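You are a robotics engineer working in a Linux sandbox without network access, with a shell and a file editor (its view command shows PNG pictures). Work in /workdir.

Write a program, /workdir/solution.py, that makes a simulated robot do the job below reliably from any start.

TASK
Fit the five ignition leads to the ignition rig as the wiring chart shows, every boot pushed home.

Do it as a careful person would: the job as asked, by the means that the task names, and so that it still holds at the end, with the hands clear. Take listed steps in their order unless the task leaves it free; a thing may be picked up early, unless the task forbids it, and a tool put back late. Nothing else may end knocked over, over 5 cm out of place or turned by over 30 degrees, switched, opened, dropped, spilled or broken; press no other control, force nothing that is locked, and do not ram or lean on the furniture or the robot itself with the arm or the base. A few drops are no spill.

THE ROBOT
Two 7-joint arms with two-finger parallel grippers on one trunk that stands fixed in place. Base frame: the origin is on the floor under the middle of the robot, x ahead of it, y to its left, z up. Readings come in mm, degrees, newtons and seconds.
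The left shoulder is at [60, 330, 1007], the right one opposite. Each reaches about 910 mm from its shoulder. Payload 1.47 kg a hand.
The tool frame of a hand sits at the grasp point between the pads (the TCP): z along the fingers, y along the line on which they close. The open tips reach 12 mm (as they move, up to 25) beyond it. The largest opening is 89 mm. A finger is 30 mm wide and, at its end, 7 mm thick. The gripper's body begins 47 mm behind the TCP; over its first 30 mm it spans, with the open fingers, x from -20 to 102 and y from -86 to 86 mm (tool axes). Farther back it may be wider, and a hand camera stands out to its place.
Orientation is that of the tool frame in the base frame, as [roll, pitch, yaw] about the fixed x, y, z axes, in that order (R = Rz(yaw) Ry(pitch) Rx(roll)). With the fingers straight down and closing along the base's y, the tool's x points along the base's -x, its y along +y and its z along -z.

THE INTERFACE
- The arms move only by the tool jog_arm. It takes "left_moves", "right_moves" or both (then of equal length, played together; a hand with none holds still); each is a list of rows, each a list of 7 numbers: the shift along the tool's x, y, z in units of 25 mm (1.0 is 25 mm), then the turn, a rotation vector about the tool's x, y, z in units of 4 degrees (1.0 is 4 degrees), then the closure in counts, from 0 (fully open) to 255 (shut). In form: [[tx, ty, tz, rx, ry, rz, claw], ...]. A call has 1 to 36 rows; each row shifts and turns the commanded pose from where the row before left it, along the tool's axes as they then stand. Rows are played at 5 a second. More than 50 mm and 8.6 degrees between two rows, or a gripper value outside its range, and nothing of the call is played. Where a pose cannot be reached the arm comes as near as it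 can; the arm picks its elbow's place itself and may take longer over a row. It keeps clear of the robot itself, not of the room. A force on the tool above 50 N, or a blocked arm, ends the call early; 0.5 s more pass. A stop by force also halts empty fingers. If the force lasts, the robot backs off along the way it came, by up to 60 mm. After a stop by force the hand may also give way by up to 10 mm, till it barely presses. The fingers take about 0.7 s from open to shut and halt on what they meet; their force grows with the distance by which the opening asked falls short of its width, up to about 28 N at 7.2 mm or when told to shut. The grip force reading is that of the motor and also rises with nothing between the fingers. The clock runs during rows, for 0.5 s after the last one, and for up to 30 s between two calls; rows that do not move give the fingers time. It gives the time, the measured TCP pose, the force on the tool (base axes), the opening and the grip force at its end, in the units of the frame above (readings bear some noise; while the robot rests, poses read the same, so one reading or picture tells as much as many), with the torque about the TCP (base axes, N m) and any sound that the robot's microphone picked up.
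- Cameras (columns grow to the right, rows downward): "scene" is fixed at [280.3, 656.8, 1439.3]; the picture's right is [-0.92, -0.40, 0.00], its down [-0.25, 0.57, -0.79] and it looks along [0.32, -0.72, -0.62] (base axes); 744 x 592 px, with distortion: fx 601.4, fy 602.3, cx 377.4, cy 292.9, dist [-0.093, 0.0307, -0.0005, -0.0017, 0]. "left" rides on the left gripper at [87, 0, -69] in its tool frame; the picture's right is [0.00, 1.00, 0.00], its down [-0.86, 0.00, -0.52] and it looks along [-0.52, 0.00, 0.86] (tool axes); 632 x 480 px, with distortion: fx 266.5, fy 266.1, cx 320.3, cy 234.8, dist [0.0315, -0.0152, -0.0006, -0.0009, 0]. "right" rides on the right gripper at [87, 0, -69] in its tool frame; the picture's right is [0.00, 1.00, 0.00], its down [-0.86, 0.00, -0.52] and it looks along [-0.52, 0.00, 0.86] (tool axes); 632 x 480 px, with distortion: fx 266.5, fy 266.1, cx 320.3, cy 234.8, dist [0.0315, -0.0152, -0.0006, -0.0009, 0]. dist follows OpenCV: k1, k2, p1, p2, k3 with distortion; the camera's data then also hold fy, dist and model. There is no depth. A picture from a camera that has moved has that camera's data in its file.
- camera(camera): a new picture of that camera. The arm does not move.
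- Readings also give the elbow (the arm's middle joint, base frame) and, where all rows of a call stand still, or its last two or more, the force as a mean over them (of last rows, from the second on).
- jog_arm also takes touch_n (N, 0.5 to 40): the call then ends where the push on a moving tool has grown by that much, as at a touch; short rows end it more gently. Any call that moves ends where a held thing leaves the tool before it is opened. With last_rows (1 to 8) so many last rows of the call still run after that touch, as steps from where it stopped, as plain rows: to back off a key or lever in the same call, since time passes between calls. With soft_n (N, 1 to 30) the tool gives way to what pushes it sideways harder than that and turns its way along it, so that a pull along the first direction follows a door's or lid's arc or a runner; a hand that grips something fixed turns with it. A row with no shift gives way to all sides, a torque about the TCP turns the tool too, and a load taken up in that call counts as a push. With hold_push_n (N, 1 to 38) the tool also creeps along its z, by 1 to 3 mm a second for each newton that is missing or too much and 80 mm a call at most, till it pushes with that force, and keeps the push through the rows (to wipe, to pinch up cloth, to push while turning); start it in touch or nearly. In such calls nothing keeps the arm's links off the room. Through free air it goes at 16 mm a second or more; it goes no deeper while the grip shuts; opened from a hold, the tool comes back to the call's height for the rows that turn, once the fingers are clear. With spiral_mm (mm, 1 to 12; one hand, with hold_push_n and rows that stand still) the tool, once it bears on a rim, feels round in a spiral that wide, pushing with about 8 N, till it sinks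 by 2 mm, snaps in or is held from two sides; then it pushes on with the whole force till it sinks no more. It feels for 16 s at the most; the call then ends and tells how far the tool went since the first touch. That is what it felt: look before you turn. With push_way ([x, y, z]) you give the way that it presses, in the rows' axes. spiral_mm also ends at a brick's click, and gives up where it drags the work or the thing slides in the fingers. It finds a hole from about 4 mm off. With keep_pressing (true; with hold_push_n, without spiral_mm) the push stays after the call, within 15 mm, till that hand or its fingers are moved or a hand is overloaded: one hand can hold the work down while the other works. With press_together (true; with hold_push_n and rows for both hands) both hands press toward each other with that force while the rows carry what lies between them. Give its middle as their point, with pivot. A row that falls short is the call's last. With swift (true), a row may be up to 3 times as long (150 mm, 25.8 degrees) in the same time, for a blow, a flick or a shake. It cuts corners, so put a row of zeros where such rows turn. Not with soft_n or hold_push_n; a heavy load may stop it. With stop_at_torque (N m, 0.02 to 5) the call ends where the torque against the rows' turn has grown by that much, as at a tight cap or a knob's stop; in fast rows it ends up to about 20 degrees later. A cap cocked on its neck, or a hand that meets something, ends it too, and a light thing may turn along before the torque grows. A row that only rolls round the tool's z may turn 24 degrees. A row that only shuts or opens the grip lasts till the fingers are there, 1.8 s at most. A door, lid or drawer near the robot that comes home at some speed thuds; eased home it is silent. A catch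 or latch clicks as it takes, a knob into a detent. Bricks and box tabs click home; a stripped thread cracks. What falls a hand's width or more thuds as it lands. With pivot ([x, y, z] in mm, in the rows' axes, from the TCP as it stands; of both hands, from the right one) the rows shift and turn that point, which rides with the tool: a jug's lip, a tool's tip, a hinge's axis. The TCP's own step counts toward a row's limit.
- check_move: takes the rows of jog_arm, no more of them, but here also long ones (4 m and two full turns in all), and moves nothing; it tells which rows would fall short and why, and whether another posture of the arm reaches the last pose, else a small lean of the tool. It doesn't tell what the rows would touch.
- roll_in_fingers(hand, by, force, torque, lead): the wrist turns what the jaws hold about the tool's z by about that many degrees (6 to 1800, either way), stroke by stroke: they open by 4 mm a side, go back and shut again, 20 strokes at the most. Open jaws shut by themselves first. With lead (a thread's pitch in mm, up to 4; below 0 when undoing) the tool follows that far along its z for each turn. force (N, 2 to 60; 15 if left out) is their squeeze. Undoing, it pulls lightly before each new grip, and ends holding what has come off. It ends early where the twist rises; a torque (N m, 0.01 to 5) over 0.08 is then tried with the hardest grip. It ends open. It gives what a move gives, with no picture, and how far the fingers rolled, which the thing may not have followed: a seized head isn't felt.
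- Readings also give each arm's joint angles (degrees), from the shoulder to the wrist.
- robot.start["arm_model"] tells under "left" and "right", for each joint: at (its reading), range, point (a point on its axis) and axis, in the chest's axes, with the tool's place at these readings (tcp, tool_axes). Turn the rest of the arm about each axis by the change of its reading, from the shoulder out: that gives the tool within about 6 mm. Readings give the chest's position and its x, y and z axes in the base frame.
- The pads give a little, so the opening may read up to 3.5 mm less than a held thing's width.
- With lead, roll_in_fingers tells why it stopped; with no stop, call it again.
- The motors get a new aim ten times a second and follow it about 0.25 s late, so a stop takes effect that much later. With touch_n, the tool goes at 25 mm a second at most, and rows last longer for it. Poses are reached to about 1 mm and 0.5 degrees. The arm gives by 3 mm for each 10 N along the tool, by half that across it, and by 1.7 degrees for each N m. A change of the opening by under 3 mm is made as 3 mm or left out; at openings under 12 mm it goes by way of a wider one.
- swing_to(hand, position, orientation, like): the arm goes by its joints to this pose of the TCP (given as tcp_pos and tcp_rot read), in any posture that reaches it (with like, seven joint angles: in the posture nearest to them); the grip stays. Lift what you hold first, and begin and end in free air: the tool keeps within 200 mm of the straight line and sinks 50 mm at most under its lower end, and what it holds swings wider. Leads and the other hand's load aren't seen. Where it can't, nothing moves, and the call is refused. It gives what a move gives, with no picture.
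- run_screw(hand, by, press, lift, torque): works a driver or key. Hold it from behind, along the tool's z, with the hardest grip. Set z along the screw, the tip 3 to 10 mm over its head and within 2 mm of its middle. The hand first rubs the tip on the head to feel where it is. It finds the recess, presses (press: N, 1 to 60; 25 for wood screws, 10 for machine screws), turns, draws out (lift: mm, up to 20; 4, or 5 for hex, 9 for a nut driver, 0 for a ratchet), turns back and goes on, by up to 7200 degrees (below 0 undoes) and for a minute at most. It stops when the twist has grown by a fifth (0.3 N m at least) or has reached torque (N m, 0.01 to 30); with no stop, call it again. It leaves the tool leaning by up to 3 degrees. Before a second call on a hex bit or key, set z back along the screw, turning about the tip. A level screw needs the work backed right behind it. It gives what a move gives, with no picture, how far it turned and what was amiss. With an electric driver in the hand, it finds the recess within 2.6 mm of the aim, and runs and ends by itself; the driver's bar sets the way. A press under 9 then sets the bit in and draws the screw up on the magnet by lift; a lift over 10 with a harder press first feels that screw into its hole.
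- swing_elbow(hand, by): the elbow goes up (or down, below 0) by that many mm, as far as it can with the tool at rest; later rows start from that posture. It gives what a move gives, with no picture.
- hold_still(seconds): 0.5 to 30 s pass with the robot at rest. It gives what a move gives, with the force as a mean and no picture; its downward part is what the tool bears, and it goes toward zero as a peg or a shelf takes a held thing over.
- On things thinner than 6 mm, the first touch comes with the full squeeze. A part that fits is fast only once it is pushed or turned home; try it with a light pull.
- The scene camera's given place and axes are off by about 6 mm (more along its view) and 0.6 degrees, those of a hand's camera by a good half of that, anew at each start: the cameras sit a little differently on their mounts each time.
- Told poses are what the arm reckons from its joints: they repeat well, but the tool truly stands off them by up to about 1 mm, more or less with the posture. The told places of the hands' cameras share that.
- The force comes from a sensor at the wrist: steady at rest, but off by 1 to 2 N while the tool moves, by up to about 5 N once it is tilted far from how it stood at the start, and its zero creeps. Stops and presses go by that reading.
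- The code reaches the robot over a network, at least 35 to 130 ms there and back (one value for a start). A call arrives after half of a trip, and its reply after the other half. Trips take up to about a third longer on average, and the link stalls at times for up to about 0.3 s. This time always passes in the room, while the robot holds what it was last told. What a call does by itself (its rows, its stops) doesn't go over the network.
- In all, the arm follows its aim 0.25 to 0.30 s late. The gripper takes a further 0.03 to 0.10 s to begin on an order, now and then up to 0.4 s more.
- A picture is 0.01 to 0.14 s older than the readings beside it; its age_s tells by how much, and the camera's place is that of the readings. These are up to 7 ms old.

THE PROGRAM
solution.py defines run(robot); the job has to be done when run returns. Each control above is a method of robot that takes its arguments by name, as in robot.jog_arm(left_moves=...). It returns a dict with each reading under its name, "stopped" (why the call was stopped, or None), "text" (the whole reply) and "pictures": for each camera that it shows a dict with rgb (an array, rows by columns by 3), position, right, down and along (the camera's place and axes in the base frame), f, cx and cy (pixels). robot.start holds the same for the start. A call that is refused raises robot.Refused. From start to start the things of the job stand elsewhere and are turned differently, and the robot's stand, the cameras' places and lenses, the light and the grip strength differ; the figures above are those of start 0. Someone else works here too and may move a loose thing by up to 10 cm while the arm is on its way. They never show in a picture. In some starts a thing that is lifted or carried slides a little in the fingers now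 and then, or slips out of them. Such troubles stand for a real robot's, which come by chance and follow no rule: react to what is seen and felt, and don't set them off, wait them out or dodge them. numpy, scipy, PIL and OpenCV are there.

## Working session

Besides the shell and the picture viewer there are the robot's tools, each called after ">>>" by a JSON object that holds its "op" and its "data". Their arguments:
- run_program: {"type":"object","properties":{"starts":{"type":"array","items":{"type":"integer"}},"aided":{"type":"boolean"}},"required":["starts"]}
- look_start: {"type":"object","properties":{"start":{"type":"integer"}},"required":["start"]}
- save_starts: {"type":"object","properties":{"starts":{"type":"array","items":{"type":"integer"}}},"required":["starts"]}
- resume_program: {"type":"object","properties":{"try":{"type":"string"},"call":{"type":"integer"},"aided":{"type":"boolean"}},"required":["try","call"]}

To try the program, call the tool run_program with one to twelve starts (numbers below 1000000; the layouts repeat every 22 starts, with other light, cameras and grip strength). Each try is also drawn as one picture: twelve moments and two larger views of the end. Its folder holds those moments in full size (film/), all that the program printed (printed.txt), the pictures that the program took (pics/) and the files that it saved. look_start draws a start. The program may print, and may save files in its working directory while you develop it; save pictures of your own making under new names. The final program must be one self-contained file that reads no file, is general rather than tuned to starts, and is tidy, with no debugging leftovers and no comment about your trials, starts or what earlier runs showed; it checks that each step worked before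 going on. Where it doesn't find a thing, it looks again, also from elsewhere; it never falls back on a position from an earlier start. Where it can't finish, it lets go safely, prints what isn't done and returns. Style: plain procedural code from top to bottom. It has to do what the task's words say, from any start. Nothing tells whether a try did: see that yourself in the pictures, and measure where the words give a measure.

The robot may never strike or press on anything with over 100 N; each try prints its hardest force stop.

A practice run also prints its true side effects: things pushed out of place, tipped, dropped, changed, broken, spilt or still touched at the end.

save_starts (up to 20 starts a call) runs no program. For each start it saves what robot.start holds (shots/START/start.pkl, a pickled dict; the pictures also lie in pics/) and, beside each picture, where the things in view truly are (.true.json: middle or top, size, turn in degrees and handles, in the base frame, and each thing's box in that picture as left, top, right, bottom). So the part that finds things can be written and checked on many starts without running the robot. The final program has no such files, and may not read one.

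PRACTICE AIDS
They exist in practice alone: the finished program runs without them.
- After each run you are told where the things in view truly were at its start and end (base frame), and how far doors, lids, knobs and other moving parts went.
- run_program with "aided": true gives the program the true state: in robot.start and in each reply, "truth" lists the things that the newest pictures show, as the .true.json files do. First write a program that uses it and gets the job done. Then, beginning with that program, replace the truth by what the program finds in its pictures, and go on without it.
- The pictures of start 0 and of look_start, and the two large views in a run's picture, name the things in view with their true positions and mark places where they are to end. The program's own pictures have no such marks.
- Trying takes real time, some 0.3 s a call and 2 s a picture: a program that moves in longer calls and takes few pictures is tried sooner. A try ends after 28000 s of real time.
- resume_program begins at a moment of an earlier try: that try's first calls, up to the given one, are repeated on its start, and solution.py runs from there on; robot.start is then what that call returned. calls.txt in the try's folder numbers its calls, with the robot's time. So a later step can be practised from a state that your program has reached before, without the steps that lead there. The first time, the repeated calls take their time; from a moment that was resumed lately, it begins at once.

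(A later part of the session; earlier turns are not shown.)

>>> {"op": "run_program", "data": {"starts": [500060,500061,500062,500063,500064,500065,500066,500067,500068,500069]}}

```text
start 500060: the program ran to its end; ended at 666 s after 406 calls; force stops 0; side effects: none; picture: runs/067_start500060/film.png
truly, at the start (base frame, mm): plug lead middle [474.0, -155.0, 744.0]; long boot middle [478.0, 119.0, 748.0], turned -2.0 degrees; short boot middle [464.0, -419.0, 747.0], turned -1.0 degrees; plug lead middle [520.0, -17.0, 744.0]; long boot middle [524.0, 257.0, 748.0], turned -1.0 degrees; short boot middle [511.0, -281.0, 747.0], turned -1.0 degrees; plug lead middle [602.0, 28.0, 744.0]; long boot middle [628.0, 301.0, 748.0], turned -6.0 degrees; short boot middle [571.0, -234.0, 747.0], turned -6.0 degrees; plug lead middle [687.0, -169.0, 744.0]; long boot middle [672.0, 104.0, 748.0], turned -4.0 degrees; short boot middle [726.0, -430.0, 747.0], turned 9.0 degrees; coil lead middle [681.0, -192.0, 746.0]; short boot middle [705.0, -25.0, 747.0], turned -9.0 degrees; short boot middle [646.0, -357.0, 747.0], turned 168.0 degrees
truly, at the end (base frame, mm): plug lead middle [590.0, -64.0, 781.0]; long boot middle [706.0, 100.0, 798.0], turned -88.0 degrees; short boot middle [710.0, -225.0, 798.0], turned 92.0 degrees; plug lead middle [577.0, 24.0, 779.0]; long boot middle [706.0, 160.0, 798.0], turned -87.0 degrees; short boot middle [710.0, -105.0, 797.0], turned 94.0 degrees; plug lead middle [569.0, -51.0, 772.0]; long boot middle [706.0, 40.0, 798.0], turned -88.0 degrees; short boot middle [710.0, -135.0, 798.0], turned 91.0 degrees; plug lead middle [570.0, -109.0, 769.0]; long boot middle [706.0, -20.0, 798.0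], turned -89.0 degrees; short boot middle [710.0, -196.0, 798.0], turned 93.0 degrees; coil lead middle [620.0, -236.0, 791.0]; short boot middle [710.0, -165.0, 798.0], turned -90.0 degrees; short boot middle [709.0, -305.0, 797.0], turned -94.0 degrees; box of valve collets middle [630.0, -670.0, 756.0], turned -90.0 degrees
All five leads are fitted.

start 500061: the program ran to its end; ended at 754 s after 452 calls; force stops 0; side effects: none; picture: runs/067_start500061/film.png
truly, at the start (base frame, mm): plug lead middle [424.0, 30.0, 744.0]; long boot middle [429.0, 304.0, 748.0], turned -2.0 degrees; short boot middle [413.0, -233.0, 747.0], turned -2.0 degrees; plug lead middle [477.0, -20.0, 744.0]; long boot middle [473.0, 254.0, 748.0], turned 0.0 degrees; short boot middle [476.0, -284.0, 747.0], turned 0.0 degrees; plug lead middle [519.0, 0.0, 744.0]; long boot middle [516.0, 274.0, 748.0], turned 0.0 degrees; short boot middle [516.0, -264.0, 747.0], turned 0.0 degrees; plug lead middle [597.0, -121.0, 744.0]; long boot middle [623.0, 152.0, 748.0], turned -7.0 degrees; short boot middle [570.0, -383.0, 747.0], turned -5.0 degrees; coil lead middle [583.0, -197.0, 747.0]; short boot middle [490.0, -59.0, 753.0], turned 41.0 degrees; short boot middle [636.0, -355.0, 747.0], turned -167.0 degrees
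truly, at the end (base frame, mm): plug lead middle [539.0, -14.0, 781.0]; long boot middle [656.0, 150.0, 798.0], turned -88.0 degrees; short boot middle [660.0, -175.0, 798.0], turned 91.0 degrees; plug lead middle [527.0, 74.0, 779.0]; long boot middle [656.0, 210.0, 798.0], turned -87.0 degrees; short boot middle [660.0, -55.0, 798.0], turned 93.0 degrees; plug lead middle [519.0, -1.0, 771.0]; long boot middle [656.0, 90.0, 798.0], turned -88.0 degrees; short boot middle [660.0, -85.0, 798.0], turned 93.0 degrees; plug lead middle [520.0, -57.0, 769.0]; long boot middle [656.0, 30.0, 798.0], turned -88.0 degrees; short boot middle [660.0, -146.0, 798.0], turned 94.0 degrees; coil lead middle [570.0, -185.0, 793.0]; short boot middle [660.0, -115.0, 798.0], turned -90.0 degrees; short boot middle [660.0, -255.0, 798.0], turned -90.0 degrees; box of valve collets middle [580.0, -620.0, 756.0], turned -90.0 degrees
Trying again, as the lead slipped out of the right hand.
All five leads are fitted.

start 500062: the program ran to its end; ended at 981 s after 531 calls; force stops 0; side effects: none; picture: runs/067_start500062/film.png
truly, at the start (base frame, mm): plug lead middle [321.0, 38.0, 744.0]; long boot middle [321.0, 312.0, 748.0], turned -1.0 degrees; short boot middle [315.0, -225.0, 747.0], turned -1.0 degrees; plug lead middle [463.0, -100.0, 746.0]; long boot middle [441.0, 172.0, 749.0], turned 7.0 degrees; short boot middle [455.0, -363.0, 747.0], turned -1.0 degrees; plug lead middle [484.0, 85.0, 744.0]; long boot middle [517.0, 357.0, 748.0], turned -5.0 degrees; short boot middle [472.0, -177.0, 752.0], turned 16.0 degrees; plug lead middle [416.0, 0.0, 744.0]; long boot middle [403.0, 274.0, 748.0], turned 2.0 degrees; short boot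 middle [424.0, -263.0, 747.0], turned 4.0 degrees; coil lead middle [486.0, -104.0, 744.0]; short boot middle [497.0, 64.0, 747.0], turned -4.0 degrees; short boot middle [472.0, -272.0, 747.0], turned -4.0 degrees
truly, at the end (base frame, mm): plug lead middle [422.0, -43.0, 773.0]; long boot middle [557.0, 30.0, 798.0], turned -90.0 degrees; short boot middle [560.0, -145.0, 798.0], turned 93.0 degrees; plug lead middle [443.0, -16.0, 775.0]; long boot middle [557.0, 150.0, 798.0], turned 87.0 degrees; short boot middle [560.0, -175.0, 798.0], turned 89.0 degrees; plug lead middle [420.0, -7.0, 771.0]; long boot middle [557.0, 90.0, 798.0], turned -88.0 degrees; short boot middle [560.0, -85.0, 798.0], turned 90.0 degrees; plug lead middle [427.0, 75.0, 780.0]; long boot middle [557.0, 210.0, 798.0], turned -87.0 degrees; short boot middle [560.0, -55.0, 798.0], turned 93.0 degrees; coil lead middle [470.0, -186.0, 791.0]; short boot middle [559.0, -115.0, 798.0], turned -88.0 degrees; short boot middle [559.0, -255.0, 798.0], turned 89.0 degrees; box of valve collets middle [480.0, -620.0, 756.0], turned -90.0 degrees
Trying again, as socket C is out of reach with this grip.
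All five leads are fitted.

start 500063: the program ran to its end; ended at 699 s after 418 calls; force stops 0; side effects: none; picture: runs/067_start500063/film.png
truly, at the start (base frame, mm): plug lead middle [316.0, 24.0, 744.0]; long boot middle [319.0, 298.0, 748.0], turned -1.0 degrees; short boot middle [307.0, -239.0, 747.0], turned -1.0 degrees; plug lead middle [491.0, -82.0, 744.0]; long boot middle [502.0, 192.0, 748.0], turned -3.0 degrees; short boot middle [474.0, -345.0, 747.0], turned -3.0 degrees; plug lead middle [392.0, 32.0, 744.0]; long boot middle [413.0, 305.0, 748.0], turned -5.0 degrees; short boot middle [366.0, -231.0, 747.0], turned -5.0 degrees; plug lead middle [445.0, 28.0, 744.0]; long boot middle [460.0, 301.0, 748.0], turned -4.0 degrees; short boot middle [425.0, -235.0, 747.0], turned -4.0 degrees; coil lead middle [524.0, -132.0, 744.0]; short boot middle [525.0, 36.0, 747.0], turned -1.0 degrees; short boot middle [520.0, -301.0, 747.0], turned -1.0 degrees
truly, at the end (base frame, mm): plug lead middle [427.0, 124.0, 780.0]; long boot middle [556.0, 260.0, 798.0], turned -87.0 degrees; short boot middle [559.0, -5.0, 798.0], turned 93.0 degrees; plug lead middle [421.0, -6.0, 768.0]; long boot middle [557.0, 80.0, 798.0], turned -88.0 degrees; short boot middle [560.0, -95.0, 797.0], turned 95.0 degrees; plug lead middle [439.0, 37.0, 781.0]; long boot middle [556.0, 200.0, 798.0], turned -88.0 degrees; short boot middle [560.0, -125.0, 798.0], turned 91.0 degrees; plug lead middle [419.0, 48.0, 771.0]; long boot middle [556.0, 140.0, 798.0], turned -88.0 degrees; short boot middle [560.0, -35.0, 797.0], turned 95.0 degrees; coil lead middle [471.0, -135.0, 791.0]; short boot middle [560.0, -65.0, 798.0],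 turned -89.0 degrees; short boot middle [560.0, -205.0, 798.0], turned 93.0 degrees; box of valve collets middle [480.0, -570.0, 756.0], turned -90.0 degrees
All five leads are fitted.

start 500064: the program ran to its end; ended at 703 s after 433 calls; force stops 0; side effects: none; picture: runs/067_start500064/film.png
truly, at the start (base frame, mm): plug lead middle [338.0, 107.0, 744.0]; long boot middle [319.0, 381.0, 748.0], turned 3.0 degrees; short boot middle [351.0, -156.0, 747.0], turned 3.0 degrees; plug lead middle [448.0, -65.0, 744.0]; long boot middle [489.0, 206.0, 748.0], turned -9.0 degrees; short boot middle [388.0, -321.0, 747.0], turned -17.0 degrees; plug lead middle [403.0, 75.0, 744.0]; long boot middle [391.0, 348.0, 748.0], turned 2.0 degrees; short boot middle [410.0, -189.0, 747.0], turned 2.0 degrees; plug lead middle [455.0, 8.0, 747.0]; long boot middle [438.0, 279.0, 748.0], turned -2.0 degrees; short boot middle [541.0, -235.0, 749.0], turned 24.0 degrees; coil lead middle [527.0, -88.0, 744.0]; short boot middle [533.0, 80.0, 747.0], turned -3.0 degrees; short boot middle [518.0, -257.0, 748.0], turned -2.0 degrees
truly, at the end (base frame, mm): plug lead middle [428.0, 124.0, 779.0]; long boot middle [557.0, 260.0, 797.0], turned -87.0 degrees; short boot middle [560.0, -5.0, 798.0], turned 93.0 degrees; plug lead middle [420.0, 50.0, 771.0]; long boot middle [557.0, 140.0, 798.0], turned -88.0 degrees; short boot middle [560.0, -35.0, 798.0], turned 91.0 degrees; plug lead middle [439.0, 36.0, 781.0]; long boot middle [556.0, 200.0, 798.0], turned -88.0 degrees; short boot middle [560.0, -125.0, 798.0], turned 91.0 degrees; plug lead middle [421.0, -9.0, 769.0]; long boot middle [557.0, 80.0, 798.0], turned 89.0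 degrees; short boot middle [560.0, -96.0, 798.0], turned 92.0 degrees; coil lead middle [471.0, -136.0, 792.0]; short boot middle [560.0, -65.0, 798.0], turned -88.0 degrees; short boot middle [560.0, -205.0, 798.0], turned 92.0 degrees; box of valve collets middle [480.0, -570.0, 756.0], turned -90.0 degrees
Trying again, as a finger came down on something.
All five leads are fitted.

start 500065: the program ran to its end; ended at 954 s after 498 calls; force stops 0; side effects: none; picture: runs/067_start500065/film.png
truly, at the start (base frame, mm): plug lead middle [333.0, 61.0, 744.0]; long boot middle [331.0, 335.0, 748.0], turned 0.0 degrees; short boot middle [328.0, -202.0, 747.0], turned 0.0 degrees; plug lead middle [474.0, 204.0, 745.0]; long boot middle [411.0, 471.0, 748.0], turned 13.0 degrees; short boot middle [523.0, -55.0, 754.0], turned 10.0 degrees; plug lead middle [522.0, 5.0, 744.0]; long boot middle [486.0, 277.0, 748.0], turned 8.0 degrees; short boot middle [554.0, -256.0, 747.0], turned 9.0 degrees; plug lead middle [436.0, 101.0, 744.0]; long boot middle [454.0, 374.0, 749.0], turned -10.0 degrees; short boot middle [420.0, -162.0, 747.0], turned -3.0 degrees; coil lead middle [507.0, -70.0, 747.0]; short boot middle [554.0, 92.0, 748.0], turned 169.0 degrees; short boot middle [483.0, -236.0, 747.0], turned -5.0 degrees; wiring chart middle [836.0, 55.0, 873.0], turned -88.0 degrees
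truly, at the end (base frame, mm): plug lead middle [427.0, 174.0, 778.0]; long boot middle [556.0, 310.0, 798.0], turned -87.0 degrees; short boot middle [560.0, 45.0, 798.0], turned 93.0 degrees; plug lead middle [421.0, 41.0, 768.0]; long boot middle [557.0, 130.0, 798.0], turned -89.0 degrees; short boot middle [560.0, -46.0, 797.0], turned 94.0 degrees; plug lead middle [420.0, 100.0, 771.0]; long boot middle [557.0, 190.0, 798.0], turned -88.0 degrees; short boot middle [559.0, 15.0, 798.0], turned 90.0 degrees; plug lead middle [440.0, 86.0, 780.0]; long boot middle [556.0, 250.0, 798.0], turned -88.0 degrees; short boot middle [560.0, -75.0, 798.0], turned 91.0 degrees; coil lead middle [471.0, -86.0, 792.0]; short boot middle [560.0, -15.0, 798.0], turned -89.0 degrees; short boot middle [560.0, -155.0, 798.0], turned 88.0 degrees; box of valve collets middle [480.0, -520.0, 756.0], turned -90.0 degrees
All five leads are fitted.

start 500066: the program ran to its end; ended at 1000 s after 577 calls; force stops 0; side effects: none; picture: runs/067_start500066/film.png
truly, at the start (base frame, mm): plug lead middle [489.0, -85.0, 744.0]; long boot middle [554.0, 181.0, 750.0], turned 175.0 degrees; short boot middle [430.0, -343.0, 750.0], turned -177.0 degrees; plug lead middle [407.0, 33.0, 744.0]; long boot middle [392.0, 307.0, 748.0], turned 3.0 degrees; short boot middle [416.0, -230.0, 747.0], turned 3.0 degrees; plug lead middle [465.0, -1.0, 744.0]; long boot middle [465.0, 273.0, 748.0], turned -1.0 degrees; short boot middle [446.0, -263.0, 754.0], turned 7.0 degrees; plug lead middle [464.0, -15.0, 748.0]; long boot middle [485.0, 257.0, 748.0], turned 171.0 degrees; short boot middle [487.0, -276.0, 747.0], turned -173.0 degrees; coil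 lead middle [586.0, -110.0, 744.0]; short boot middle [583.0, 58.0, 747.0], turned 1.0 degrees; short boot middle [587.0, -279.0, 747.0], turned 1.0 degrees
truly, at the end (base frame, mm): plug lead middle [470.0, -1.0, 772.0]; long boot middle [607.0, 90.0, 798.0], turned 92.0 degrees; short boot middle [609.0, -85.0, 798.0], turned -87.0 degrees; plug lead middle [489.0, -12.0, 782.0]; long boot middle [606.0, 150.0, 798.0], turned -88.0 degrees; short boot middle [610.0, -175.0, 798.0], turned 91.0 degrees; plug lead middle [475.0, -41.0, 768.0]; long boot middle [607.0, 30.0, 798.0], turned -89.0 degrees; short boot middle [610.0, -145.0, 798.0], turned 95.0 degrees; plug lead middle [475.0, 74.0, 783.0]; long boot middle [606.0, 210.0, 798.0], turned -92.0 degrees; short boot middle [610.0, -55.0, 798.0], turned -90.0 degrees; coil lead middle [521.0, -186.0, 791.0]; short boot middle [610.0, -115.0, 798.0], turned -89.0 degrees; short boot middle [610.0, -255.0, 798.0], turned 93.0 degrees; box of valve collets middle [530.0, -620.0, 756.0], turned -90.0 degrees
All five leads are fitted.

start 500067: the program ran to its end; ended at 867 s after 480 calls; force stops 0; side effects: none; picture: runs/067_start500067/film.png
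truly, at the start (base frame, mm): plug lead middle [326.0, 87.0, 744.0]; long boot middle [321.0, 361.0, 748.0], turned 0.0 degrees; short boot middle [325.0, -176.0, 747.0], turned 0.0 degrees; plug lead middle [375.0, 71.0, 744.0]; long boot middle [370.0, 345.0, 748.0], turned 0.0 degrees; short boot middle [374.0, -192.0, 747.0], turned 0.0 degrees; plug lead middle [463.0, -8.0, 744.0]; long boot middle [476.0, 266.0, 748.0], turned -3.0 degrees; short boot middle [445.0, -271.0, 747.0], turned -3.0 degrees; plug lead middle [534.0, 31.0, 744.0]; long boot middle [521.0, 305.0, 748.0], turned 2.0 degrees; short boot middle [541.0, -232.0, 747.0], turned 2.0 degrees; coil lead middle [508.0, -61.0, 744.0]; short boot middle [518.0, 108.0, 747.0], turned -4.0 degrees; short boot middle [494.0, -229.0, 747.0], turned -4.0 degrees
truly, at the end (base frame, mm): plug lead middle [426.0, 173.0, 781.0]; long boot middle [556.0, 310.0, 798.0], turned -89.0 degrees; short boot middle [559.0, 45.0, 797.0], turned -95.0 degrees; plug lead middle [439.0, 88.0, 781.0]; long boot middle [557.0, 250.0, 798.0], turned -88.0 degrees; short boot middle [560.0, -75.0, 798.0], turned 91.0 degrees; plug lead middle [419.0, 99.0, 770.0]; long boot middle [556.0, 190.0, 798.0], turned -89.0 degrees; short boot middle [560.0, 15.0, 798.0], turned 92.0 degrees; plug lead middle [428.0, 52.0, 770.0]; long boot middle [557.0, 130.0, 798.0], turned -89.0 degrees; short boot middle [559.0, -46.0, 798.0], turned 94.0 degrees; coil lead middle [469.0, -85.0, 795.0]; short boot middle [559.0, -15.0, 798.0], turned -90.0 degrees; short boot middle [560.0, -155.0, 797.0], turned -91.0 degrees; box of valve collets middle [480.0, -520.0, 756.0], turned -90.0 degrees
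Trying again, as socket A is out of reach with this grip.
All five leads are fitted.

start 500068: the program ran to its end; ended at 745 s after 445 calls; force stops 0; side effects: none; picture: runs/067_start500068/film.png
truly, at the start (base frame, mm): plug lead middle [462.0, 93.0, 745.0]; long boot middle [468.0, 365.0, 748.0], turned -4.0 degrees; short boot middle [433.0, -166.0, 748.0], turned -15.0 degrees; plug lead middle [462.0, 3.0, 749.0]; long boot middle [449.0, 276.0, 754.0], turned -167.0 degrees; short boot middle [463.0, -260.0, 747.0], turned 2.0 degrees; plug lead middle [515.0, 0.0, 744.0]; long boot middle [515.0, 273.0, 748.0], turned -1.0 degrees; short boot middle [510.0, -264.0, 747.0], turned -1.0 degrees; plug lead middle [561.0, 102.0, 744.0]; long boot middle [556.0, 375.0, 748.0], turned 0.0 degrees; short boot middle [560.0, -162.0, 747.0], turned 0.0 degrees; coil lead middle [608.0, -43.0, 744.0]; short boot middle [582.0, 124.0, 747.0], turned 8.0 degrees; short boot middle [631.0, -210.0, 747.0], turned 8.0 degrees
truly, at the end (base frame, mm): plug lead middle [536.0, 56.0, 784.0]; long boot middle [657.0, 210.0, 798.0], turned -89.0 degrees; short boot middle [660.0, -56.0, 798.0], turned -89.0 degrees; plug lead middle [539.0, -7.0, 783.0]; long boot middle [657.0, 149.0, 798.0], turned 90.0 degrees; short boot middle [660.0, -175.0, 798.0], turned 88.0 degrees; plug lead middle [520.0, 0.0, 771.0]; long boot middle [657.0, 90.0, 798.0], turned -88.0 degrees; short boot middle [660.0, -85.0, 798.0], turned 91.0 degrees; plug lead middle [521.0, -58.0, 769.0]; long boot middle [656.0, 30.0, 798.0], turned -88.0 degrees; short boot middle [660.0, -146.0, 798.0], turned 94.0 degrees; coil lead middle [571.0, -185.0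, 793.0]; short boot middle [660.0, -115.0, 798.0], turned -89.0 degrees; short boot middle [660.0, -255.0, 798.0], turned 94.0 degrees; box of valve collets middle [580.0, -620.0, 756.0], turned -90.0 degrees
All five leads are fitted.

start 500069: the program ran to its end; ended at 754 s after 463 calls; force stops 0; side effects: none; picture: runs/067_start500069/film.png
truly, at the start (base frame, mm): plug lead middle [374.0, 72.0, 744.0]; long boot middle [382.0, 346.0, 748.0], turned -2.0 degrees; short boot middle [361.0, -192.0, 747.0], turned -2.0 degrees; plug lead middle [416.0, 49.0, 744.0]; long boot middle [424.0, 323.0, 748.0], turned -2.0 degrees; short boot middle [402.0, -214.0, 747.0], turned -2.0 degrees; plug lead middle [468.0, 140.0, 744.0]; long boot middle [480.0, 414.0, 748.0], turned -3.0 degrees; short boot middle [450.0, -123.0, 747.0], turned -3.0 degrees; plug lead middle [538.0, -64.0, 748.0]; long boot middle [505.0, 208.0, 748.0], turned 8.0 degrees; short boot middle [546.0, -327.0, 749.0], turned -179.0 degrees; coil lead middle [549.0, -5.0, 745.0]; short boot middle [577.0, 160.0, 747.0], turned -8.0 degrees; short boot middle [494.0, -164.0, 748.0], turned 156.0 degrees
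truly, at the end (base frame, mm): plug lead middle [477.0, 124.0, 782.0]; long boot middle [607.0, 260.0, 798.0], turned -88.0 degrees; short boot middle [610.0, -5.0, 798.0], turned 93.0 degrees; plug lead middle [469.0, 50.0, 772.0]; long boot middle [606.0, 140.0, 798.0], turned -88.0 degrees; short boot middle [609.0, -35.0, 798.0], turned 91.0 degrees; plug lead middle [490.0, 37.0, 783.0]; long boot middle [607.0, 200.0, 798.0], turned -88.0 degrees; short boot middle [610.0, -125.0, 798.0], turned 91.0 degrees; plug lead middle [471.0, -5.0, 771.0]; long boot middle [607.0, 80.0, 798.0], turned -93.0 degrees; short boot middle [610.0, -95.0, 798.0], turned -88.0 degrees; coil lead middle [521.0, -136.0, 793.0]; short boot middle [610.0, -65.0, 798.0], turned -89.0 degrees; short boot middle [610.0, -205.0, 798.0], turned 91.0 degrees; box of valve collets middle [530.0, -570.0, 756.0], turned -90.0 degrees
All five leads are fitted.
```

```bash
cd /workdir && ls && cmp solution.py old/final_candidate_5.py && echo same && wc -l solution.py && python3 -c "import ast;ast.parse(open('solution.py').read());print('parses')" && grep -nE "open\(|pickle|truth|DEV|imwrite|\.save\(|np\.load|start [0-9]|trial" solution.py | head -20
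```

```text
__pycache__
build.sh
dev
old
pics
runs
shots
solution.py
src
src_v1
src_v10
src_v11
src_v12
src_v13
src_v2
src_v2b
src_v3
src_v4
src_v5
src_v6
src_v7
src_v8
src_v9
start0
v
same
1608 solution.py
parses
250:        trial = compose(rig, (depth * AHEAD, turn_about_z(heading)))
251:        view = view_of(picture, error, trial)
254:            best, best_rig = total.max(), compose(trial, (best_shift(total, 0.6), np.eye(3)))
557:        trial = SimpleNamespace(offset=grasp.first_point + [x[0], 0.0, x[1]],
559:        trial.offset = in_hand(trial, -grasp.along)
560:        return trial
```

```bash
cd /workdir && sed -n 1,60p solution.py && echo ... && sed -n '/^def run/,$p' solution.py
```

```text
"""Fit the five ignition leads to the ignition rig as its wiring chart shows.

Lengths are in mm and angles in degrees. A pose is a pair (place, axes). Unless said otherwise, all is in the
rig's frame: its origin is the mouth of the distributor's middle tower, x points into the rig, y left and z up.
"""
import contextlib
import itertools
from collections import Counter
from types import SimpleNamespace

import cv2
import numpy as np
from scipy.optimize import least_squares, linear_sum_assignment, minimize
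from scipy.spatial.transform import Rotation

AHEAD, LEFT, UP = np.eye(3)

# The robot.
HANDS = ("left", "right")
SIDE = {"left": 1.0, "right": -1.0}
OTHER = {"left": "right", "right": "left"}
CAMERA_MOUNT = np.array([87.0, 0.0, -69.0])
CAMERA_AXIS = np.array([-0.518, 0.0, 0.855])
FULL_OPENING = 88.8
FINGER_LENGTH, RIB_START = 25.0, 11.0
SHOULDER = np.array([60.0, 330.0, 1007.0])
EASY_JOINTS = [0.0, 15.0, 0.0, 100.0, 0.0, 80.0, -165.0]
WRIST_BEHIND, WRIST_OFFSET, WRIST_REACH = 247.0, 76.0, 649.0

# The middle of the region in which the rig is looked for, in the base frame.
SEARCH_MIDDLE = np.array([640.0, -65.0, 798.0])

# The rig: where the sockets lie along its front, and how far the bench is below them.
SOCKETS = {"1": 325.0, "2": 265.0, "3": 205.0, "4": 145.0, "A": 60.0, "B": 30.0,
           "middle": 0.0, "C": -30.0, "D": -60.0, "coil": -140.0}
RED_SOCKETS = set("1234ABCD")
CAP_CENTRE = np.array([54.0, 0.0, 20.0])
BENCH = -59.2
CHART_CENTRE, CHART_LEAN = np.array([260.0, 100.0, 75.0]), 22.0
CARRY_HEIGHT = 45.0
FRONT_EDGE = -290.0
OPEN_BENCH = np.array([-160.0, -250.0, BENCH])

# Boxes round the rig's base plate and distributor, its cylinder head, and its coil.
RIG_BOXES = [([0, -180, -60], [140, 385, -52]), ([0, -72, -60], [140, 72, 28]),
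             ([0, 115, -60], [140, 355, 26]), ([20, 115, -60], [140, 355, 54]),
             ([0, -151, -60], [15, -129, 11]), ([15, -161, -60], [23, -119, 21]), ([23, -167, -60], [140, -113, 28])]

# How far to the left of a socket's middle and above it a boot is aimed, in turn, until it goes in.
AIMS = [(0.0, 0.0), (0.0, 1.8), (0.0, -1.8), (1.6, 0.9), (-1.6, 0.9), (1.6, -0.9), (-1.6, -0.9),
        (0.0, 3.8), (0.0, -3.8)]

# The leads: the radii of a boot and its terminal, how much too high it is best aimed, and where its parts lie along it.
LONG = SimpleNamespace(radius=9.0, terminal=4.8, sag=0.8, tip=33.0, front=13.5, rear=-29.0, tail=-41.5, grip=-11.0)
SHORT = SimpleNamespace(radius=8.0, terminal=3.4, sag=0.0, tip=22.5, front=10.0, rear=-19.0, tail=-31.0, grip=-10.0)
CABLE = SimpleNamespace(radius=3.5, grip=0.0)
CABLE_LENGTH = {"red": 470.0, "blue": 279.0}
SPAN = {"red": 538.0, "blue": 337.0}
LANDINGS = {"red": (310.0, -85.0), "blue": (-115.0, -455.0)}

...
def run(robot):
    job = SimpleNamespace(robot=robot, reading=robot.start, rig=(SEARCH_MIDDLE, np.eye(3)),
                          opening={hand: FULL_OPENING for hand in HANDS},
                          camera_error={hand: np.zeros(6) for hand in HANDS},
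                          held={}, seated=set(), snapped=set(), shares=None, heights=None, sockets={},
                          failures=[], strangers=[], snaps=0, shifts=0, setbacks=0,
                          tries=Counter(), pushes=Counter(), chance=np.random.default_rng(0))
    try:
        calibrate(job, find_rig(job))
        fit_leads(job)
    except (Stuck, robot.Refused) as trouble:
        print(f"Giving up: {trouble}.")
        with contextlib.suppress(robot.Refused):
            let_go(job)
            for hand in HANDS:
                withdraw(job, hand)
    missing = [socket for socket in SOCKETS if socket not in job.snapped]
    print(f"Not done: no boot is surely home in {', '.join(missing)}." if missing else "All five leads are fitted.")
```

>>> {"op": "run_program", "data": {"starts": [610001,610002,610003,610004,610005,610006,610007,610008,610009,610010,610011]}}

```text
start 610001: the program ran to its end; ended at 664 s after 418 calls; force stops 0; side effects: none; picture: runs/068_start610001/film.png
truly, at the start (base frame, mm): plug lead middle [326.0, 87.0, 744.0]; long boot middle [321.0, 361.0, 748.0], turned 0.0 degrees; short boot middle [325.0, -176.0, 747.0], turned 0.0 degrees; plug lead middle [375.0, 72.0, 744.0]; long boot middle [370.0, 345.0, 748.0], turned 0.0 degrees; short boot middle [374.0, -192.0, 747.0], turned 0.0 degrees; plug lead middle [463.0, -8.0, 744.0]; long boot middle [476.0, 266.0, 748.0], turned -3.0 degrees; short boot middle [445.0, -271.0, 747.0], turned -3.0 degrees; plug lead middle [534.0, 31.0, 744.0]; long boot middle [521.0, 305.0, 748.0], turned 2.0 degrees; short boot middle [541.0, -232.0, 747.0], turned 2.0 degrees; coil lead middle [508.0, -61.0, 744.0]; short boot middle [518.0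, 108.0, 747.0], turned -4.0 degrees; short boot middle [495.0, -229.0, 747.0], turned -4.0 degrees; wiring chart middle [825.0, -24.0, 873.0], turned -88.0 degrees
truly, at the end (base frame, mm): plug lead middle [427.0, 174.0, 779.0]; long boot middle [556.0, 310.0, 798.0], turned -88.0 degrees; short boot middle [560.0, 45.0, 798.0], turned 93.0 degrees; plug lead middle [439.0, 89.0, 781.0]; long boot middle [557.0, 250.0, 798.0], turned -88.0 degrees; short boot middle [560.0, -75.0, 798.0], turned 91.0 degrees; plug lead middle [420.0, 100.0, 769.0]; long boot middle [557.0, 190.0, 798.0], turned -88.0 degrees; short boot middle [560.0, 15.0, 798.0], turned 91.0 degrees; plug lead middle [428.0, 49.0, 770.0]; long boot middle [557.0, 130.0, 798.0], turned -89.0 degrees; short boot middle [560.0, -46.0, 798.0], turned 94.0 degrees; coil lead middle [470.0, -84.0, 796.0]; short boot middle [560.0, -15.0, 798.0], turned -90.0 degrees; short boot middle [560.0, -155.0, 798.0], turned -90.0 degrees; box of valve collets middle [480.0, -520.0, 756.0], turned -90.0 degrees
All five leads are fitted.

start 610002: the program ran to its end; ended at 809 s after 461 calls; force stops 0; side effects: none; picture: runs/068_start610002/film.png
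truly, at the start (base frame, mm): plug lead middle [462.0, 93.0, 745.0]; long boot middle [468.0, 365.0, 748.0], turned -4.0 degrees; short boot middle [433.0, -166.0, 748.0], turned -15.0 degrees; plug lead middle [462.0, 3.0, 749.0]; long boot middle [449.0, 276.0, 754.0], turned -167.0 degrees; short boot middle [463.0, -260.0, 747.0], turned 2.0 degrees; plug lead middle [515.0, 0.0, 744.0]; long boot middle [515.0, 273.0, 748.0], turned -1.0 degrees; short boot middle [510.0, -264.0, 747.0], turned -1.0 degrees; plug lead middle [561.0, 102.0, 744.0]; long boot middle [556.0, 375.0, 748.0], turned 0.0 degrees; short boot middle [560.0, -162.0, 747.0], turned 0.0 degrees; coil lead middle [608.0, -43.0, 744.0]; short boot middle [582.0, 124.0, 747.0], turned 8.0 degrees; short boot middle [631.0, -210.0, 747.0], turned 8.0 degrees
truly, at the end (base frame, mm): plug lead middle [535.0, 53.0, 783.0]; long boot middle [656.0, 210.0, 798.0], turned -90.0 degrees; short boot middle [660.0, -55.0, 798.0], turned -89.0 degrees; plug lead middle [540.0, -7.0, 782.0]; long boot middle [657.0, 149.0, 798.0], turned 90.0 degrees; short boot middle [660.0, -175.0, 798.0], turned 88.0 degrees; plug lead middle [519.0, 0.0, 771.0]; long boot middle [656.0, 90.0, 798.0], turned -88.0 degrees; short boot middle [660.0, -85.0, 798.0], turned 91.0 degrees; plug lead middle [520.0, -58.0, 769.0]; long boot middle [656.0, 30.0, 798.0], turned -89.0 degrees; short boot middle [660.0, -146.0, 798.0], turned 94.0 degrees; coil lead middle [570.0, -186.0, 793.0]; short boot middle [659.0, -115.0, 798.0], turned -89.0 degrees; short boot middle [659.0, -255.0, 798.0], turned 91.0 degrees; box of valve collets middle [580.0, -620.0, 756.0], turned -90.0 degrees
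Trying again, as the lead does not lie free.
All five leads are fitted.

start 610003: the program ran to its end; ended at 1127 s after 587 calls; force stops 0; side effects: none; picture: runs/068_start610003/film.png
truly, at the start (base frame, mm): plug lead middle [374.0, 72.0, 744.0]; long boot middle [382.0, 345.0, 748.0], turned -2.0 degrees; short boot middle [361.0, -192.0, 747.0], turned -2.0 degrees; plug lead middle [416.0, 49.0, 744.0]; long boot middle [424.0, 323.0, 748.0], turned -2.0 degrees; short boot middle [402.0, -214.0, 747.0], turned -2.0 degrees; plug lead middle [468.0, 140.0, 744.0]; long boot middle [481.0, 413.0, 748.0], turned -3.0 degrees; short boot middle [450.0, -123.0, 747.0], turned -3.0 degrees; plug lead middle [538.0, -64.0, 748.0]; long boot middle [505.0, 208.0, 748.0], turned 8.0 degrees; short boot middle [546.0, -327.0, 749.0], turned -179.0 degrees; coil lead middle [549.0, -5.0, 745.0]; short boot middle [577.0, 160.0, 747.0], turned -8.0 degrees; short boot middle [494.0, -164.0, 748.0], turned 156.0 degrees
truly, at the end (base frame, mm): plug lead middle [470.0, 50.0, 771.0]; long boot middle [607.0, 140.0, 798.0], turned -88.0 degrees; short boot middle [610.0, -35.0, 798.0], turned 91.0 degrees; plug lead middle [477.0, 124.0, 781.0]; long boot middle [606.0, 260.0, 798.0], turned -87.0 degrees; short boot middle [610.0, -5.0, 798.0], turned 93.0 degrees; plug lead middle [488.0, 35.0, 784.0]; long boot middle [607.0, 200.0, 798.0], turned -89.0 degrees; short boot middle [610.0, -125.0, 798.0], turned -92.0 degrees; plug lead middle [472.0, -1.0, 771.0]; long boot middle [607.0, 80.0, 798.0], turned -92.0 degrees; short boot middle [609.0, -96.0, 798.0], turned -88.0 degrees; coil lead middle [520.0, -135.0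, 795.0]; short boot middle [610.0, -65.0, 798.0], turned -90.0 degrees; short boot middle [610.0, -205.0, 798.0], turned -90.0 degrees; box of valve collets middle [530.0, -570.0, 756.0], turned -90.0 degrees
Trying again, as the lead slipped out of the right hand.
Trying again, as a finger came down on something.
All five leads are fitted.

start 610004: the program ran to its end; ended at 668 s after 421 calls; force stops 0; side effects: none; picture: runs/068_start610004/film.png
truly, at the start (base frame, mm): plug lead middle [421.0, 149.0, 744.0]; long boot middle [417.0, 423.0, 748.0], turned 0.0 degrees; short boot middle [418.0, -115.0, 747.0], turned 0.0 degrees; plug lead middle [503.0, 2.0, 744.0]; long boot middle [477.0, 275.0, 748.0], turned 5.0 degrees; short boot middle [540.0, -260.0, 747.0], turned 10.0 degrees; plug lead middle [558.0, 66.0, 746.0]; long boot middle [603.0, 329.0, 748.0], turned 0.0 degrees; short boot middle [420.0, -149.0, 748.0], turned -55.0 degrees; plug lead middle [583.0, -14.0, 746.0]; long boot middle [538.0, 256.0, 748.0], turned 7.0 degrees; short boot middle [626.0, -274.0, 747.0], turned 10.0 degrees; coil lead middle [617.0, 18.0, 748.0]; short boot middle [640.0, 185.0, 747.0], turned 178.0 degrees; short boot middle [574.0, -144.0, 748.0], turned -20.0 degrees
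truly, at the end (base frame, mm): plug lead middle [520.0, 40.0, 770.0]; long boot middle [657.0, 130.0, 798.0], turned -89.0 degrees; short boot middle [660.0, -46.0, 798.0], turned 93.0 degrees; plug lead middle [528.0, 174.0, 777.0]; long boot middle [657.0, 310.0, 798.0], turned -87.0 degrees; short boot middle [660.0, 45.0, 797.0], turned 92.0 degrees; plug lead middle [543.0, 86.0, 768.0]; long boot middle [656.0, 250.0, 798.0], turned -86.0 degrees; short boot middle [659.0, -75.0, 798.0], turned 93.0 degrees; plug lead middle [519.0, 100.0, 772.0]; long boot middle [657.0, 190.0, 798.0], turned -89.0 degrees; short boot middle [660.0, 15.0, 798.0], turned 92.0 degrees; coil lead middle [571.0, -86.0, 790.0]; short boot middle [660.0, -15.0, 798.0], turned -88.0 degrees; short boot middle [659.0, -155.0, 798.0], turned 95.0 degrees; box of valve collets middle [580.0, -520.0, 756.0], turned -90.0 degrees
All five leads are fitted.

start 610005: the program ran to its end; ended at 891 s after 509 calls; force stops 0; side effects: none; picture: runs/068_start610005/film.png
truly, at the start (base frame, mm): plug lead middle [472.0, 15.0, 744.0]; long boot middle [465.0, 288.0, 748.0], turned 1.0 degrees; short boot middle [474.0, -249.0, 747.0], turned 1.0 degrees; plug lead middle [583.0, 107.0, 746.0]; long boot middle [634.0, 375.0, 748.0], turned -11.0 degrees; short boot middle [503.0, -144.0, 748.0], turned -30.0 degrees; plug lead middle [548.0, 40.0, 744.0]; long boot middle [548.0, 314.0, 748.0], turned -1.0 degrees; short boot middle [557.0, -224.0, 747.0], turned 5.0 degrees; plug lead middle [607.0, -72.0, 744.0]; long boot middle [636.0, 200.0, 748.0], turned -7.0 degrees; short boot middle [574.0, -334.0, 747.0], turned -7.0 degrees; coil lead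 middle [666.0, -54.0, 744.0]; short boot middle [650.0, 114.0, 747.0], turned 5.0 degrees; short boot middle [679.0, -222.0, 747.0], turned 5.0 degrees
truly, at the end (base frame, mm): plug lead middle [577.0, 75.0, 779.0]; long boot middle [706.0, 210.0, 797.0], turned -87.0 degrees; short boot middle [709.0, -55.0, 798.0], turned 92.0 degrees; plug lead middle [570.0, -60.0, 769.0]; long boot middle [707.0, 30.0, 798.0], turned -89.0 degrees; short boot middle [710.0, -146.0, 798.0], turned 94.0 degrees; plug lead middle [569.0, 0.0, 772.0]; long boot middle [707.0, 90.0, 798.0], turned -89.0 degrees; short boot middle [709.0, -85.0, 798.0], turned 90.0 degrees; plug lead middle [590.0, -13.0, 782.0]; long boot middle [707.0, 150.0, 798.0], turned -88.0 degrees; short boot middle [710.0, -175.0, 798.0], turned 91.0 degrees; coil lead middle [621.0, -186.0, 792.0]; short boot middle [710.0, -115.0, 798.0], turned -88.0 degrees; short boot middle [710.0, -255.0, 798.0], turned 90.0 degrees; box of valve collets middle [630.0, -620.0, 756.0], turned -90.0 degrees
Trying again, as a finger came down on something.
All five leads are fitted.

start 610006: the program ran to its end; ended at 727 s after 446 calls; force stops 0; side effects: none; picture: runs/068_start610006/film.png
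truly, at the start (base frame, mm): plug lead middle [448.0, 185.0, 746.0]; long boot middle [435.0, 459.0, 748.0], turned 0.0 degrees; short boot middle [493.0, -73.0, 754.0], turned 19.0 degrees; plug lead middle [449.0, 97.0, 744.0]; long boot middle [470.0, 370.0, 748.0], turned -4.0 degrees; short boot middle [425.0, -166.0, 747.0], turned -3.0 degrees; plug lead middle [501.0, 51.0, 744.0]; long boot middle [522.0, 324.0, 748.0], turned -5.0 degrees; short boot middle [476.0, -212.0, 747.0], turned -5.0 degrees; plug lead middle [625.0, 52.0, 744.0]; long boot middle [603.0, 325.0, 748.0], turned 4.0 degrees; short boot middle [641.0, -211.0, 747.0], turned 4.0 degrees; coil lead middle [581.0, -36.0, 744.0]; short boot middle [593.0, 132.0, 747.0], turned -5.0 degrees; short boot middle [565.0, -203.0, 747.0], turned -5.0 degrees
truly, at the end (base frame, mm): plug lead middle [520.0, 150.0, 770.0]; long boot middle [657.0, 240.0, 798.0], turned -88.0 degrees; short boot middle [659.0, 65.0, 798.0], turned 91.0 degrees; plug lead middle [528.0, 225.0, 780.0]; long boot middle [657.0, 360.0, 798.0], turned -88.0 degrees; short boot middle [660.0, 95.0, 797.0], turned 96.0 degrees; plug lead middle [539.0, 137.0, 781.0]; long boot middle [656.0, 300.0, 798.0], turned -88.0 degrees; short boot middle [660.0, -25.0, 798.0], turned 91.0 degrees; plug lead middle [526.0, 79.0, 767.0]; long boot middle [656.0, 180.0, 798.0], turned -88.0 degrees; short boot middle [660.0, 4.0, 798.0], turned 95.0 degrees; coil lead middle [570.0, -35.0, 793.0]; short boot middle [660.0, 35.0, 798.0], turned -90.0 degrees; short boot middle [660.0, -105.0, 798.0], turned -92.0 degrees; box of valve collets middle [580.0, -470.0, 756.0], turned -90.0 degrees
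All five leads are fitted.

start 610007: the program ran to its end; ended at 826 s after 479 calls; force stops 0; side effects: none; picture: runs/068_start610007/film.png
truly, at the start (base frame, mm): plug lead middle [340.0, 14.0, 744.0]; long boot middle [326.0, 288.0, 748.0], turned 3.0 degrees; short boot middle [349.0, -249.0, 747.0], turned 5.0 degrees; plug lead middle [371.0, 109.0, 744.0]; long boot middle [375.0, 383.0, 748.0], turned -3.0 degrees; short boot middle [386.0, -153.0, 747.0], turned 9.0 degrees; plug lead middle [537.0, 222.0, 746.0]; long boot middle [568.0, 493.0, 748.0], turned -3.0 degrees; short boot middle [478.0, -35.0, 748.0], turned -19.0 degrees; plug lead middle [476.0, 55.0, 744.0]; long boot middle [509.0, 327.0, 748.0], turned -7.0 degrees; short boot middle [439.0, -206.0, 747.0], turned -7.0 degrees; coil lead middle [537.0, 67.0, 745.0]; short boot middle [466.0, 216.0, 749.0], turned 29.0 degrees; short boot middle [562.0, -98.0, 747.0], turned 1.0 degrees
truly, at the end (base frame, mm): plug lead middle [427.0, 224.0, 780.0]; long boot middle [557.0, 360.0, 798.0], turned -87.0 degrees; short boot middle [560.0, 95.0, 798.0], turned 92.0 degrees; plug lead middle [420.0, 149.0, 769.0]; long boot middle [557.0, 240.0, 798.0], turned -90.0 degrees; short boot middle [560.0, 65.0, 798.0], turned 94.0 degrees; plug lead middle [428.0, 106.0, 770.0]; long boot middle [557.0, 180.0, 798.0], turned -90.0 degrees; short boot middle [559.0, 4.0, 798.0], turned 101.0 degrees; plug lead middle [439.0, 141.0, 781.0]; long boot middle [557.0, 300.0, 798.0], turned -88.0 degrees; short boot middle [560.0, -24.0, 798.0], turned 90.0 degrees; coil lead middle [471.0, -36.0, 792.0]; short boot middle [560.0, 35.0, 798.0], turned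 -89.0 degrees; short boot middle [560.0, -105.0, 798.0], turned 93.0 degrees; box of valve collets middle [480.0, -470.0, 756.0], turned -90.0 degrees
Trying again, as the lead slipped out of the right hand.
All five leads are fitted.

start 610008: the program ran to its end; ended at 723 s after 449 calls; force stops 0; side effects: none; picture: runs/068_start610008/film.png
truly, at the start (base frame, mm): plug lead middle [421.0, 110.0, 744.0]; long boot middle [412.0, 384.0, 748.0], turned 1.0 degrees; short boot middle [424.0, -154.0, 747.0], turned 1.0 degrees; plug lead middle [564.0, 47.0, 748.0]; long boot middle [587.0, 321.0, 748.0], turned -5.0 degrees; short boot middle [527.0, -214.0, 748.0], turned 171.0 degrees; plug lead middle [556.0, 236.0, 745.0]; long boot middle [484.0, 499.0, 748.0], turned 9.0 degrees; short boot middle [644.0, -12.0, 748.0], turned 13.0 degrees; plug lead middle [530.0, 157.0, 746.0]; long boot middle [562.0, 429.0, 749.0], turned -12.0 degrees; short boot middle [508.0, -105.0, 747.0], turned -1.0 degrees; coil lead middle [619.0, 62.0, 744.0]; short boot middle [620.0, 231.0, 747.0], turned 0.0 degrees; short boot middle [610.0, -106.0, 747.0], turned -3.0 degrees
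truly, at the end (base frame, mm): plug lead middle [527.0, 225.0, 781.0]; long boot middle [656.0, 360.0, 798.0], turned -88.0 degrees; short boot middle [660.0, 95.0, 797.0], turned 96.0 degrees; plug lead middle [520.0, 153.0, 771.0]; long boot middle [656.0, 240.0, 798.0], turned 92.0 degrees; short boot middle [660.0, 65.0, 798.0], turned -89.0 degrees; plug lead middle [520.0, 94.0, 771.0]; long boot middle [656.0, 180.0, 798.0], turned -90.0 degrees; short boot middle [660.0, 4.0, 798.0], turned 94.0 degrees; plug lead middle [540.0, 138.0, 781.0]; long boot middle [657.0, 300.0, 798.0], turned -88.0 degrees; short boot middle [660.0, -25.0, 798.0], turned 92.0 degrees; coil lead middle [571.0, -36.0, 792.0]; short boot middle [660.0, 35.0, 798.0], turned -88.0 degrees; short boot middle [660.0, -105.0, 798.0], turned 89.0 degrees; box of valve collets middle [580.0, -470.0, 756.0], turned -90.0 degrees
All five leads are fitted.

start 610009: the program ran to its end; ended at 706 s after 428 calls; force stops 0; side effects: none; picture: runs/068_start610009/film.png
truly, at the start (base frame, mm): plug lead middle [389.0, 36.0, 746.0]; long boot middle [362.0, 308.0, 748.0], turned 3.0 degrees; short boot middle [441.0, -222.0, 753.0], turned 21.0 degrees; plug lead middle [405.0, -32.0, 744.0]; long boot middle [426.0, 241.0, 748.0], turned -5.0 degrees; short boot middle [367.0, -293.0, 747.0], turned -11.0 degrees; plug lead middle [485.0, -54.0, 748.0]; long boot middle [541.0, 214.0, 749.0], turned -17.0 degrees; short boot middle [427.0, -311.0, 747.0], turned 166.0 degrees; plug lead middle [493.0, 15.0, 745.0]; long boot middle [500.0, 289.0, 749.0], turned -2.0 degrees; short boot middle [498.0, -246.0, 748.0], turned 8.0 degrees; coil lead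 middle [551.0, -94.0, 744.0]; short boot middle [558.0, 74.0, 747.0], turned -3.0 degrees; short boot middle [540.0, -262.0, 747.0], turned -3.0 degrees
truly, at the end (base frame, mm): plug lead middle [471.0, -9.0, 767.0]; long boot middle [607.0, 80.0, 798.0], turned -89.0 degrees; short boot middle [610.0, -95.0, 797.0], turned 97.0 degrees; plug lead middle [478.0, 126.0, 778.0]; long boot middle [606.0, 260.0, 798.0], turned -87.0 degrees; short boot middle [610.0, -5.0, 798.0], turned 93.0 degrees; plug lead middle [481.0, 58.0, 774.0]; long boot middle [607.0, 140.0, 798.0], turned -91.0 degrees; short boot middle [610.0, -35.0, 798.0], turned -93.0 degrees; plug lead middle [487.0, 39.0, 779.0]; long boot middle [607.0, 199.0, 798.0], turned -88.0 degrees; short boot middle [610.0, -125.0, 798.0], turned 90.0 degrees; coil lead middle [520.0, -136.0, 792.0]; short boot middle [609.0, -65.0, 798.0], turned -88.0 degrees; short boot middle [610.0, -205.0, 798.0], turned 90.0 degrees; box of valve collets middle [530.0, -570.0, 756.0], turned -90.0 degrees
All five leads are fitted.

start 610010: the program ran to its end; ended at 654 s after 405 calls; force stops 0; side effects: none; picture: runs/068_start610010/film.png
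truly, at the start (base frame, mm): plug lead middle [459.0, 143.0, 744.0]; long boot middle [475.0, 417.0, 748.0], turned -4.0 degrees; short boot middle [440.0, -120.0, 747.0], turned -4.0 degrees; plug lead middle [521.0, -97.0, 746.0]; long boot middle [483.0, 174.0, 748.0], turned 3.0 degrees; short boot middle [574.0, -355.0, 747.0], turned 13.0 degrees; plug lead middle [514.0, -1.0, 748.0]; long boot middle [494.0, 270.0, 748.0], turned 11.0 degrees; short boot middle [495.0, -264.0, 748.0], turned 175.0 degrees; plug lead middle [624.0, -63.0, 744.0]; long boot middle [618.0, 211.0, 748.0], turned 1.0 degrees; short boot middle [624.0, -327.0, 747.0], turned 1.0 degrees; coil lead middle [587.0, -65.0, 744.0]; short boot middle [579.0, 103.0, 747.0], turned 2.0 degrees; short boot middle [592.0, -234.0, 747.0], turned 2.0 degrees
truly, at the end (base frame, mm): plug lead middle [519.0, 50.0, 772.0]; long boot middle [657.0, 140.0, 798.0], turned -88.0 degrees; short boot middle [660.0, -35.0, 798.0], turned 90.0 degrees; plug lead middle [541.0, 37.0, 783.0]; long boot middle [657.0, 200.0, 798.0], turned 89.0 degrees; short boot middle [660.0, -125.0, 798.0], turned 89.0 degrees; plug lead middle [525.0, 122.0, 783.0]; long boot middle [656.0, 260.0, 798.0], turned -92.0 degrees; short boot middle [660.0, -5.0, 798.0], turned -90.0 degrees; plug lead middle [521.0, -5.0, 769.0]; long boot middle [656.0, 80.0, 798.0], turned -88.0 degrees; short boot middle [660.0, -96.0, 798.0], turned 93.0 degrees; coil lead middle [570.0, -134.0, 797.0]; short boot middle [659.0, -65.0, 798.0], turned -92.0 degrees; short boot middle [660.0, -205.0, 798.0], turned -90.0 degrees; box of valve collets middle [580.0, -570.0, 756.0], turned -90.0 degrees
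All five leads are fitted.

start 610011: the program ran to its end; ended at 765 s after 449 calls; force stops 0; side effects: none; picture: runs/068_start610011/film.png
truly, at the start (base frame, mm): plug lead middle [438.0, 24.0, 744.0]; long boot middle [428.0, 298.0, 748.0], turned 1.0 degrees; short boot middle [441.0, -240.0, 747.0], turned 1.0 degrees; plug lead middle [541.0, -61.0, 744.0]; long boot middle [578.0, 210.0, 755.0], turned -6.0 degrees; short boot middle [526.0, -324.0, 747.0], turned -1.0 degrees; plug lead middle [638.0, 89.0, 771.0]; long boot middle [636.0, 356.0, 748.0], turned 174.0 degrees; short boot middle [714.0, -153.0, 814.0], turned 25.0 degrees; plug lead middle [579.0, 86.0, 744.0]; long boot middle [571.0, 359.0, 748.0], turned -2.0 degrees; short boot middle [565.0, -177.0, 747.0], turned -9.0 degrees; coil lead middle [603.0, -137.0, 744.0]; short boot middle [597.0, 31.0, 748.0], turned 3.0 degrees; short boot middle [612.0, -306.0, 747.0], turned 4.0 degrees
truly, at the end (base frame, mm): plug lead middle [540.0, 36.0, 781.0]; long boot middle [657.0, 200.0, 798.0], turned -88.0 degrees; short boot middle [660.0, -125.0, 798.0], turned 91.0 degrees; plug lead middle [520.0, -10.0, 769.0]; long boot middle [656.0, 80.0, 798.0], turned -89.0 degrees; short boot middle [660.0, -96.0, 798.0], turned 94.0 degrees; plug lead middle [528.0, 124.0, 779.0]; long boot middle [657.0, 260.0, 797.0], turned -87.0 degrees; short boot middle [660.0, -5.0, 798.0], turned 92.0 degrees; plug lead middle [519.0, 49.0, 771.0]; long boot middle [656.0, 140.0, 798.0], turned -88.0 degrees; short boot middle [660.0, -35.0, 798.0], turned 91.0 degrees; coil lead middle [571.0, -136.0, 793.0]; short boot middle [660.0, -65.0, 798.0], turned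 -88.0 degrees; short boot middle [660.0, -205.0, 798.0], turned 89.0 degrees; box of valve collets middle [580.0, -570.0, 756.0], turned -90.0 degrees
All five leads are fitted.
```

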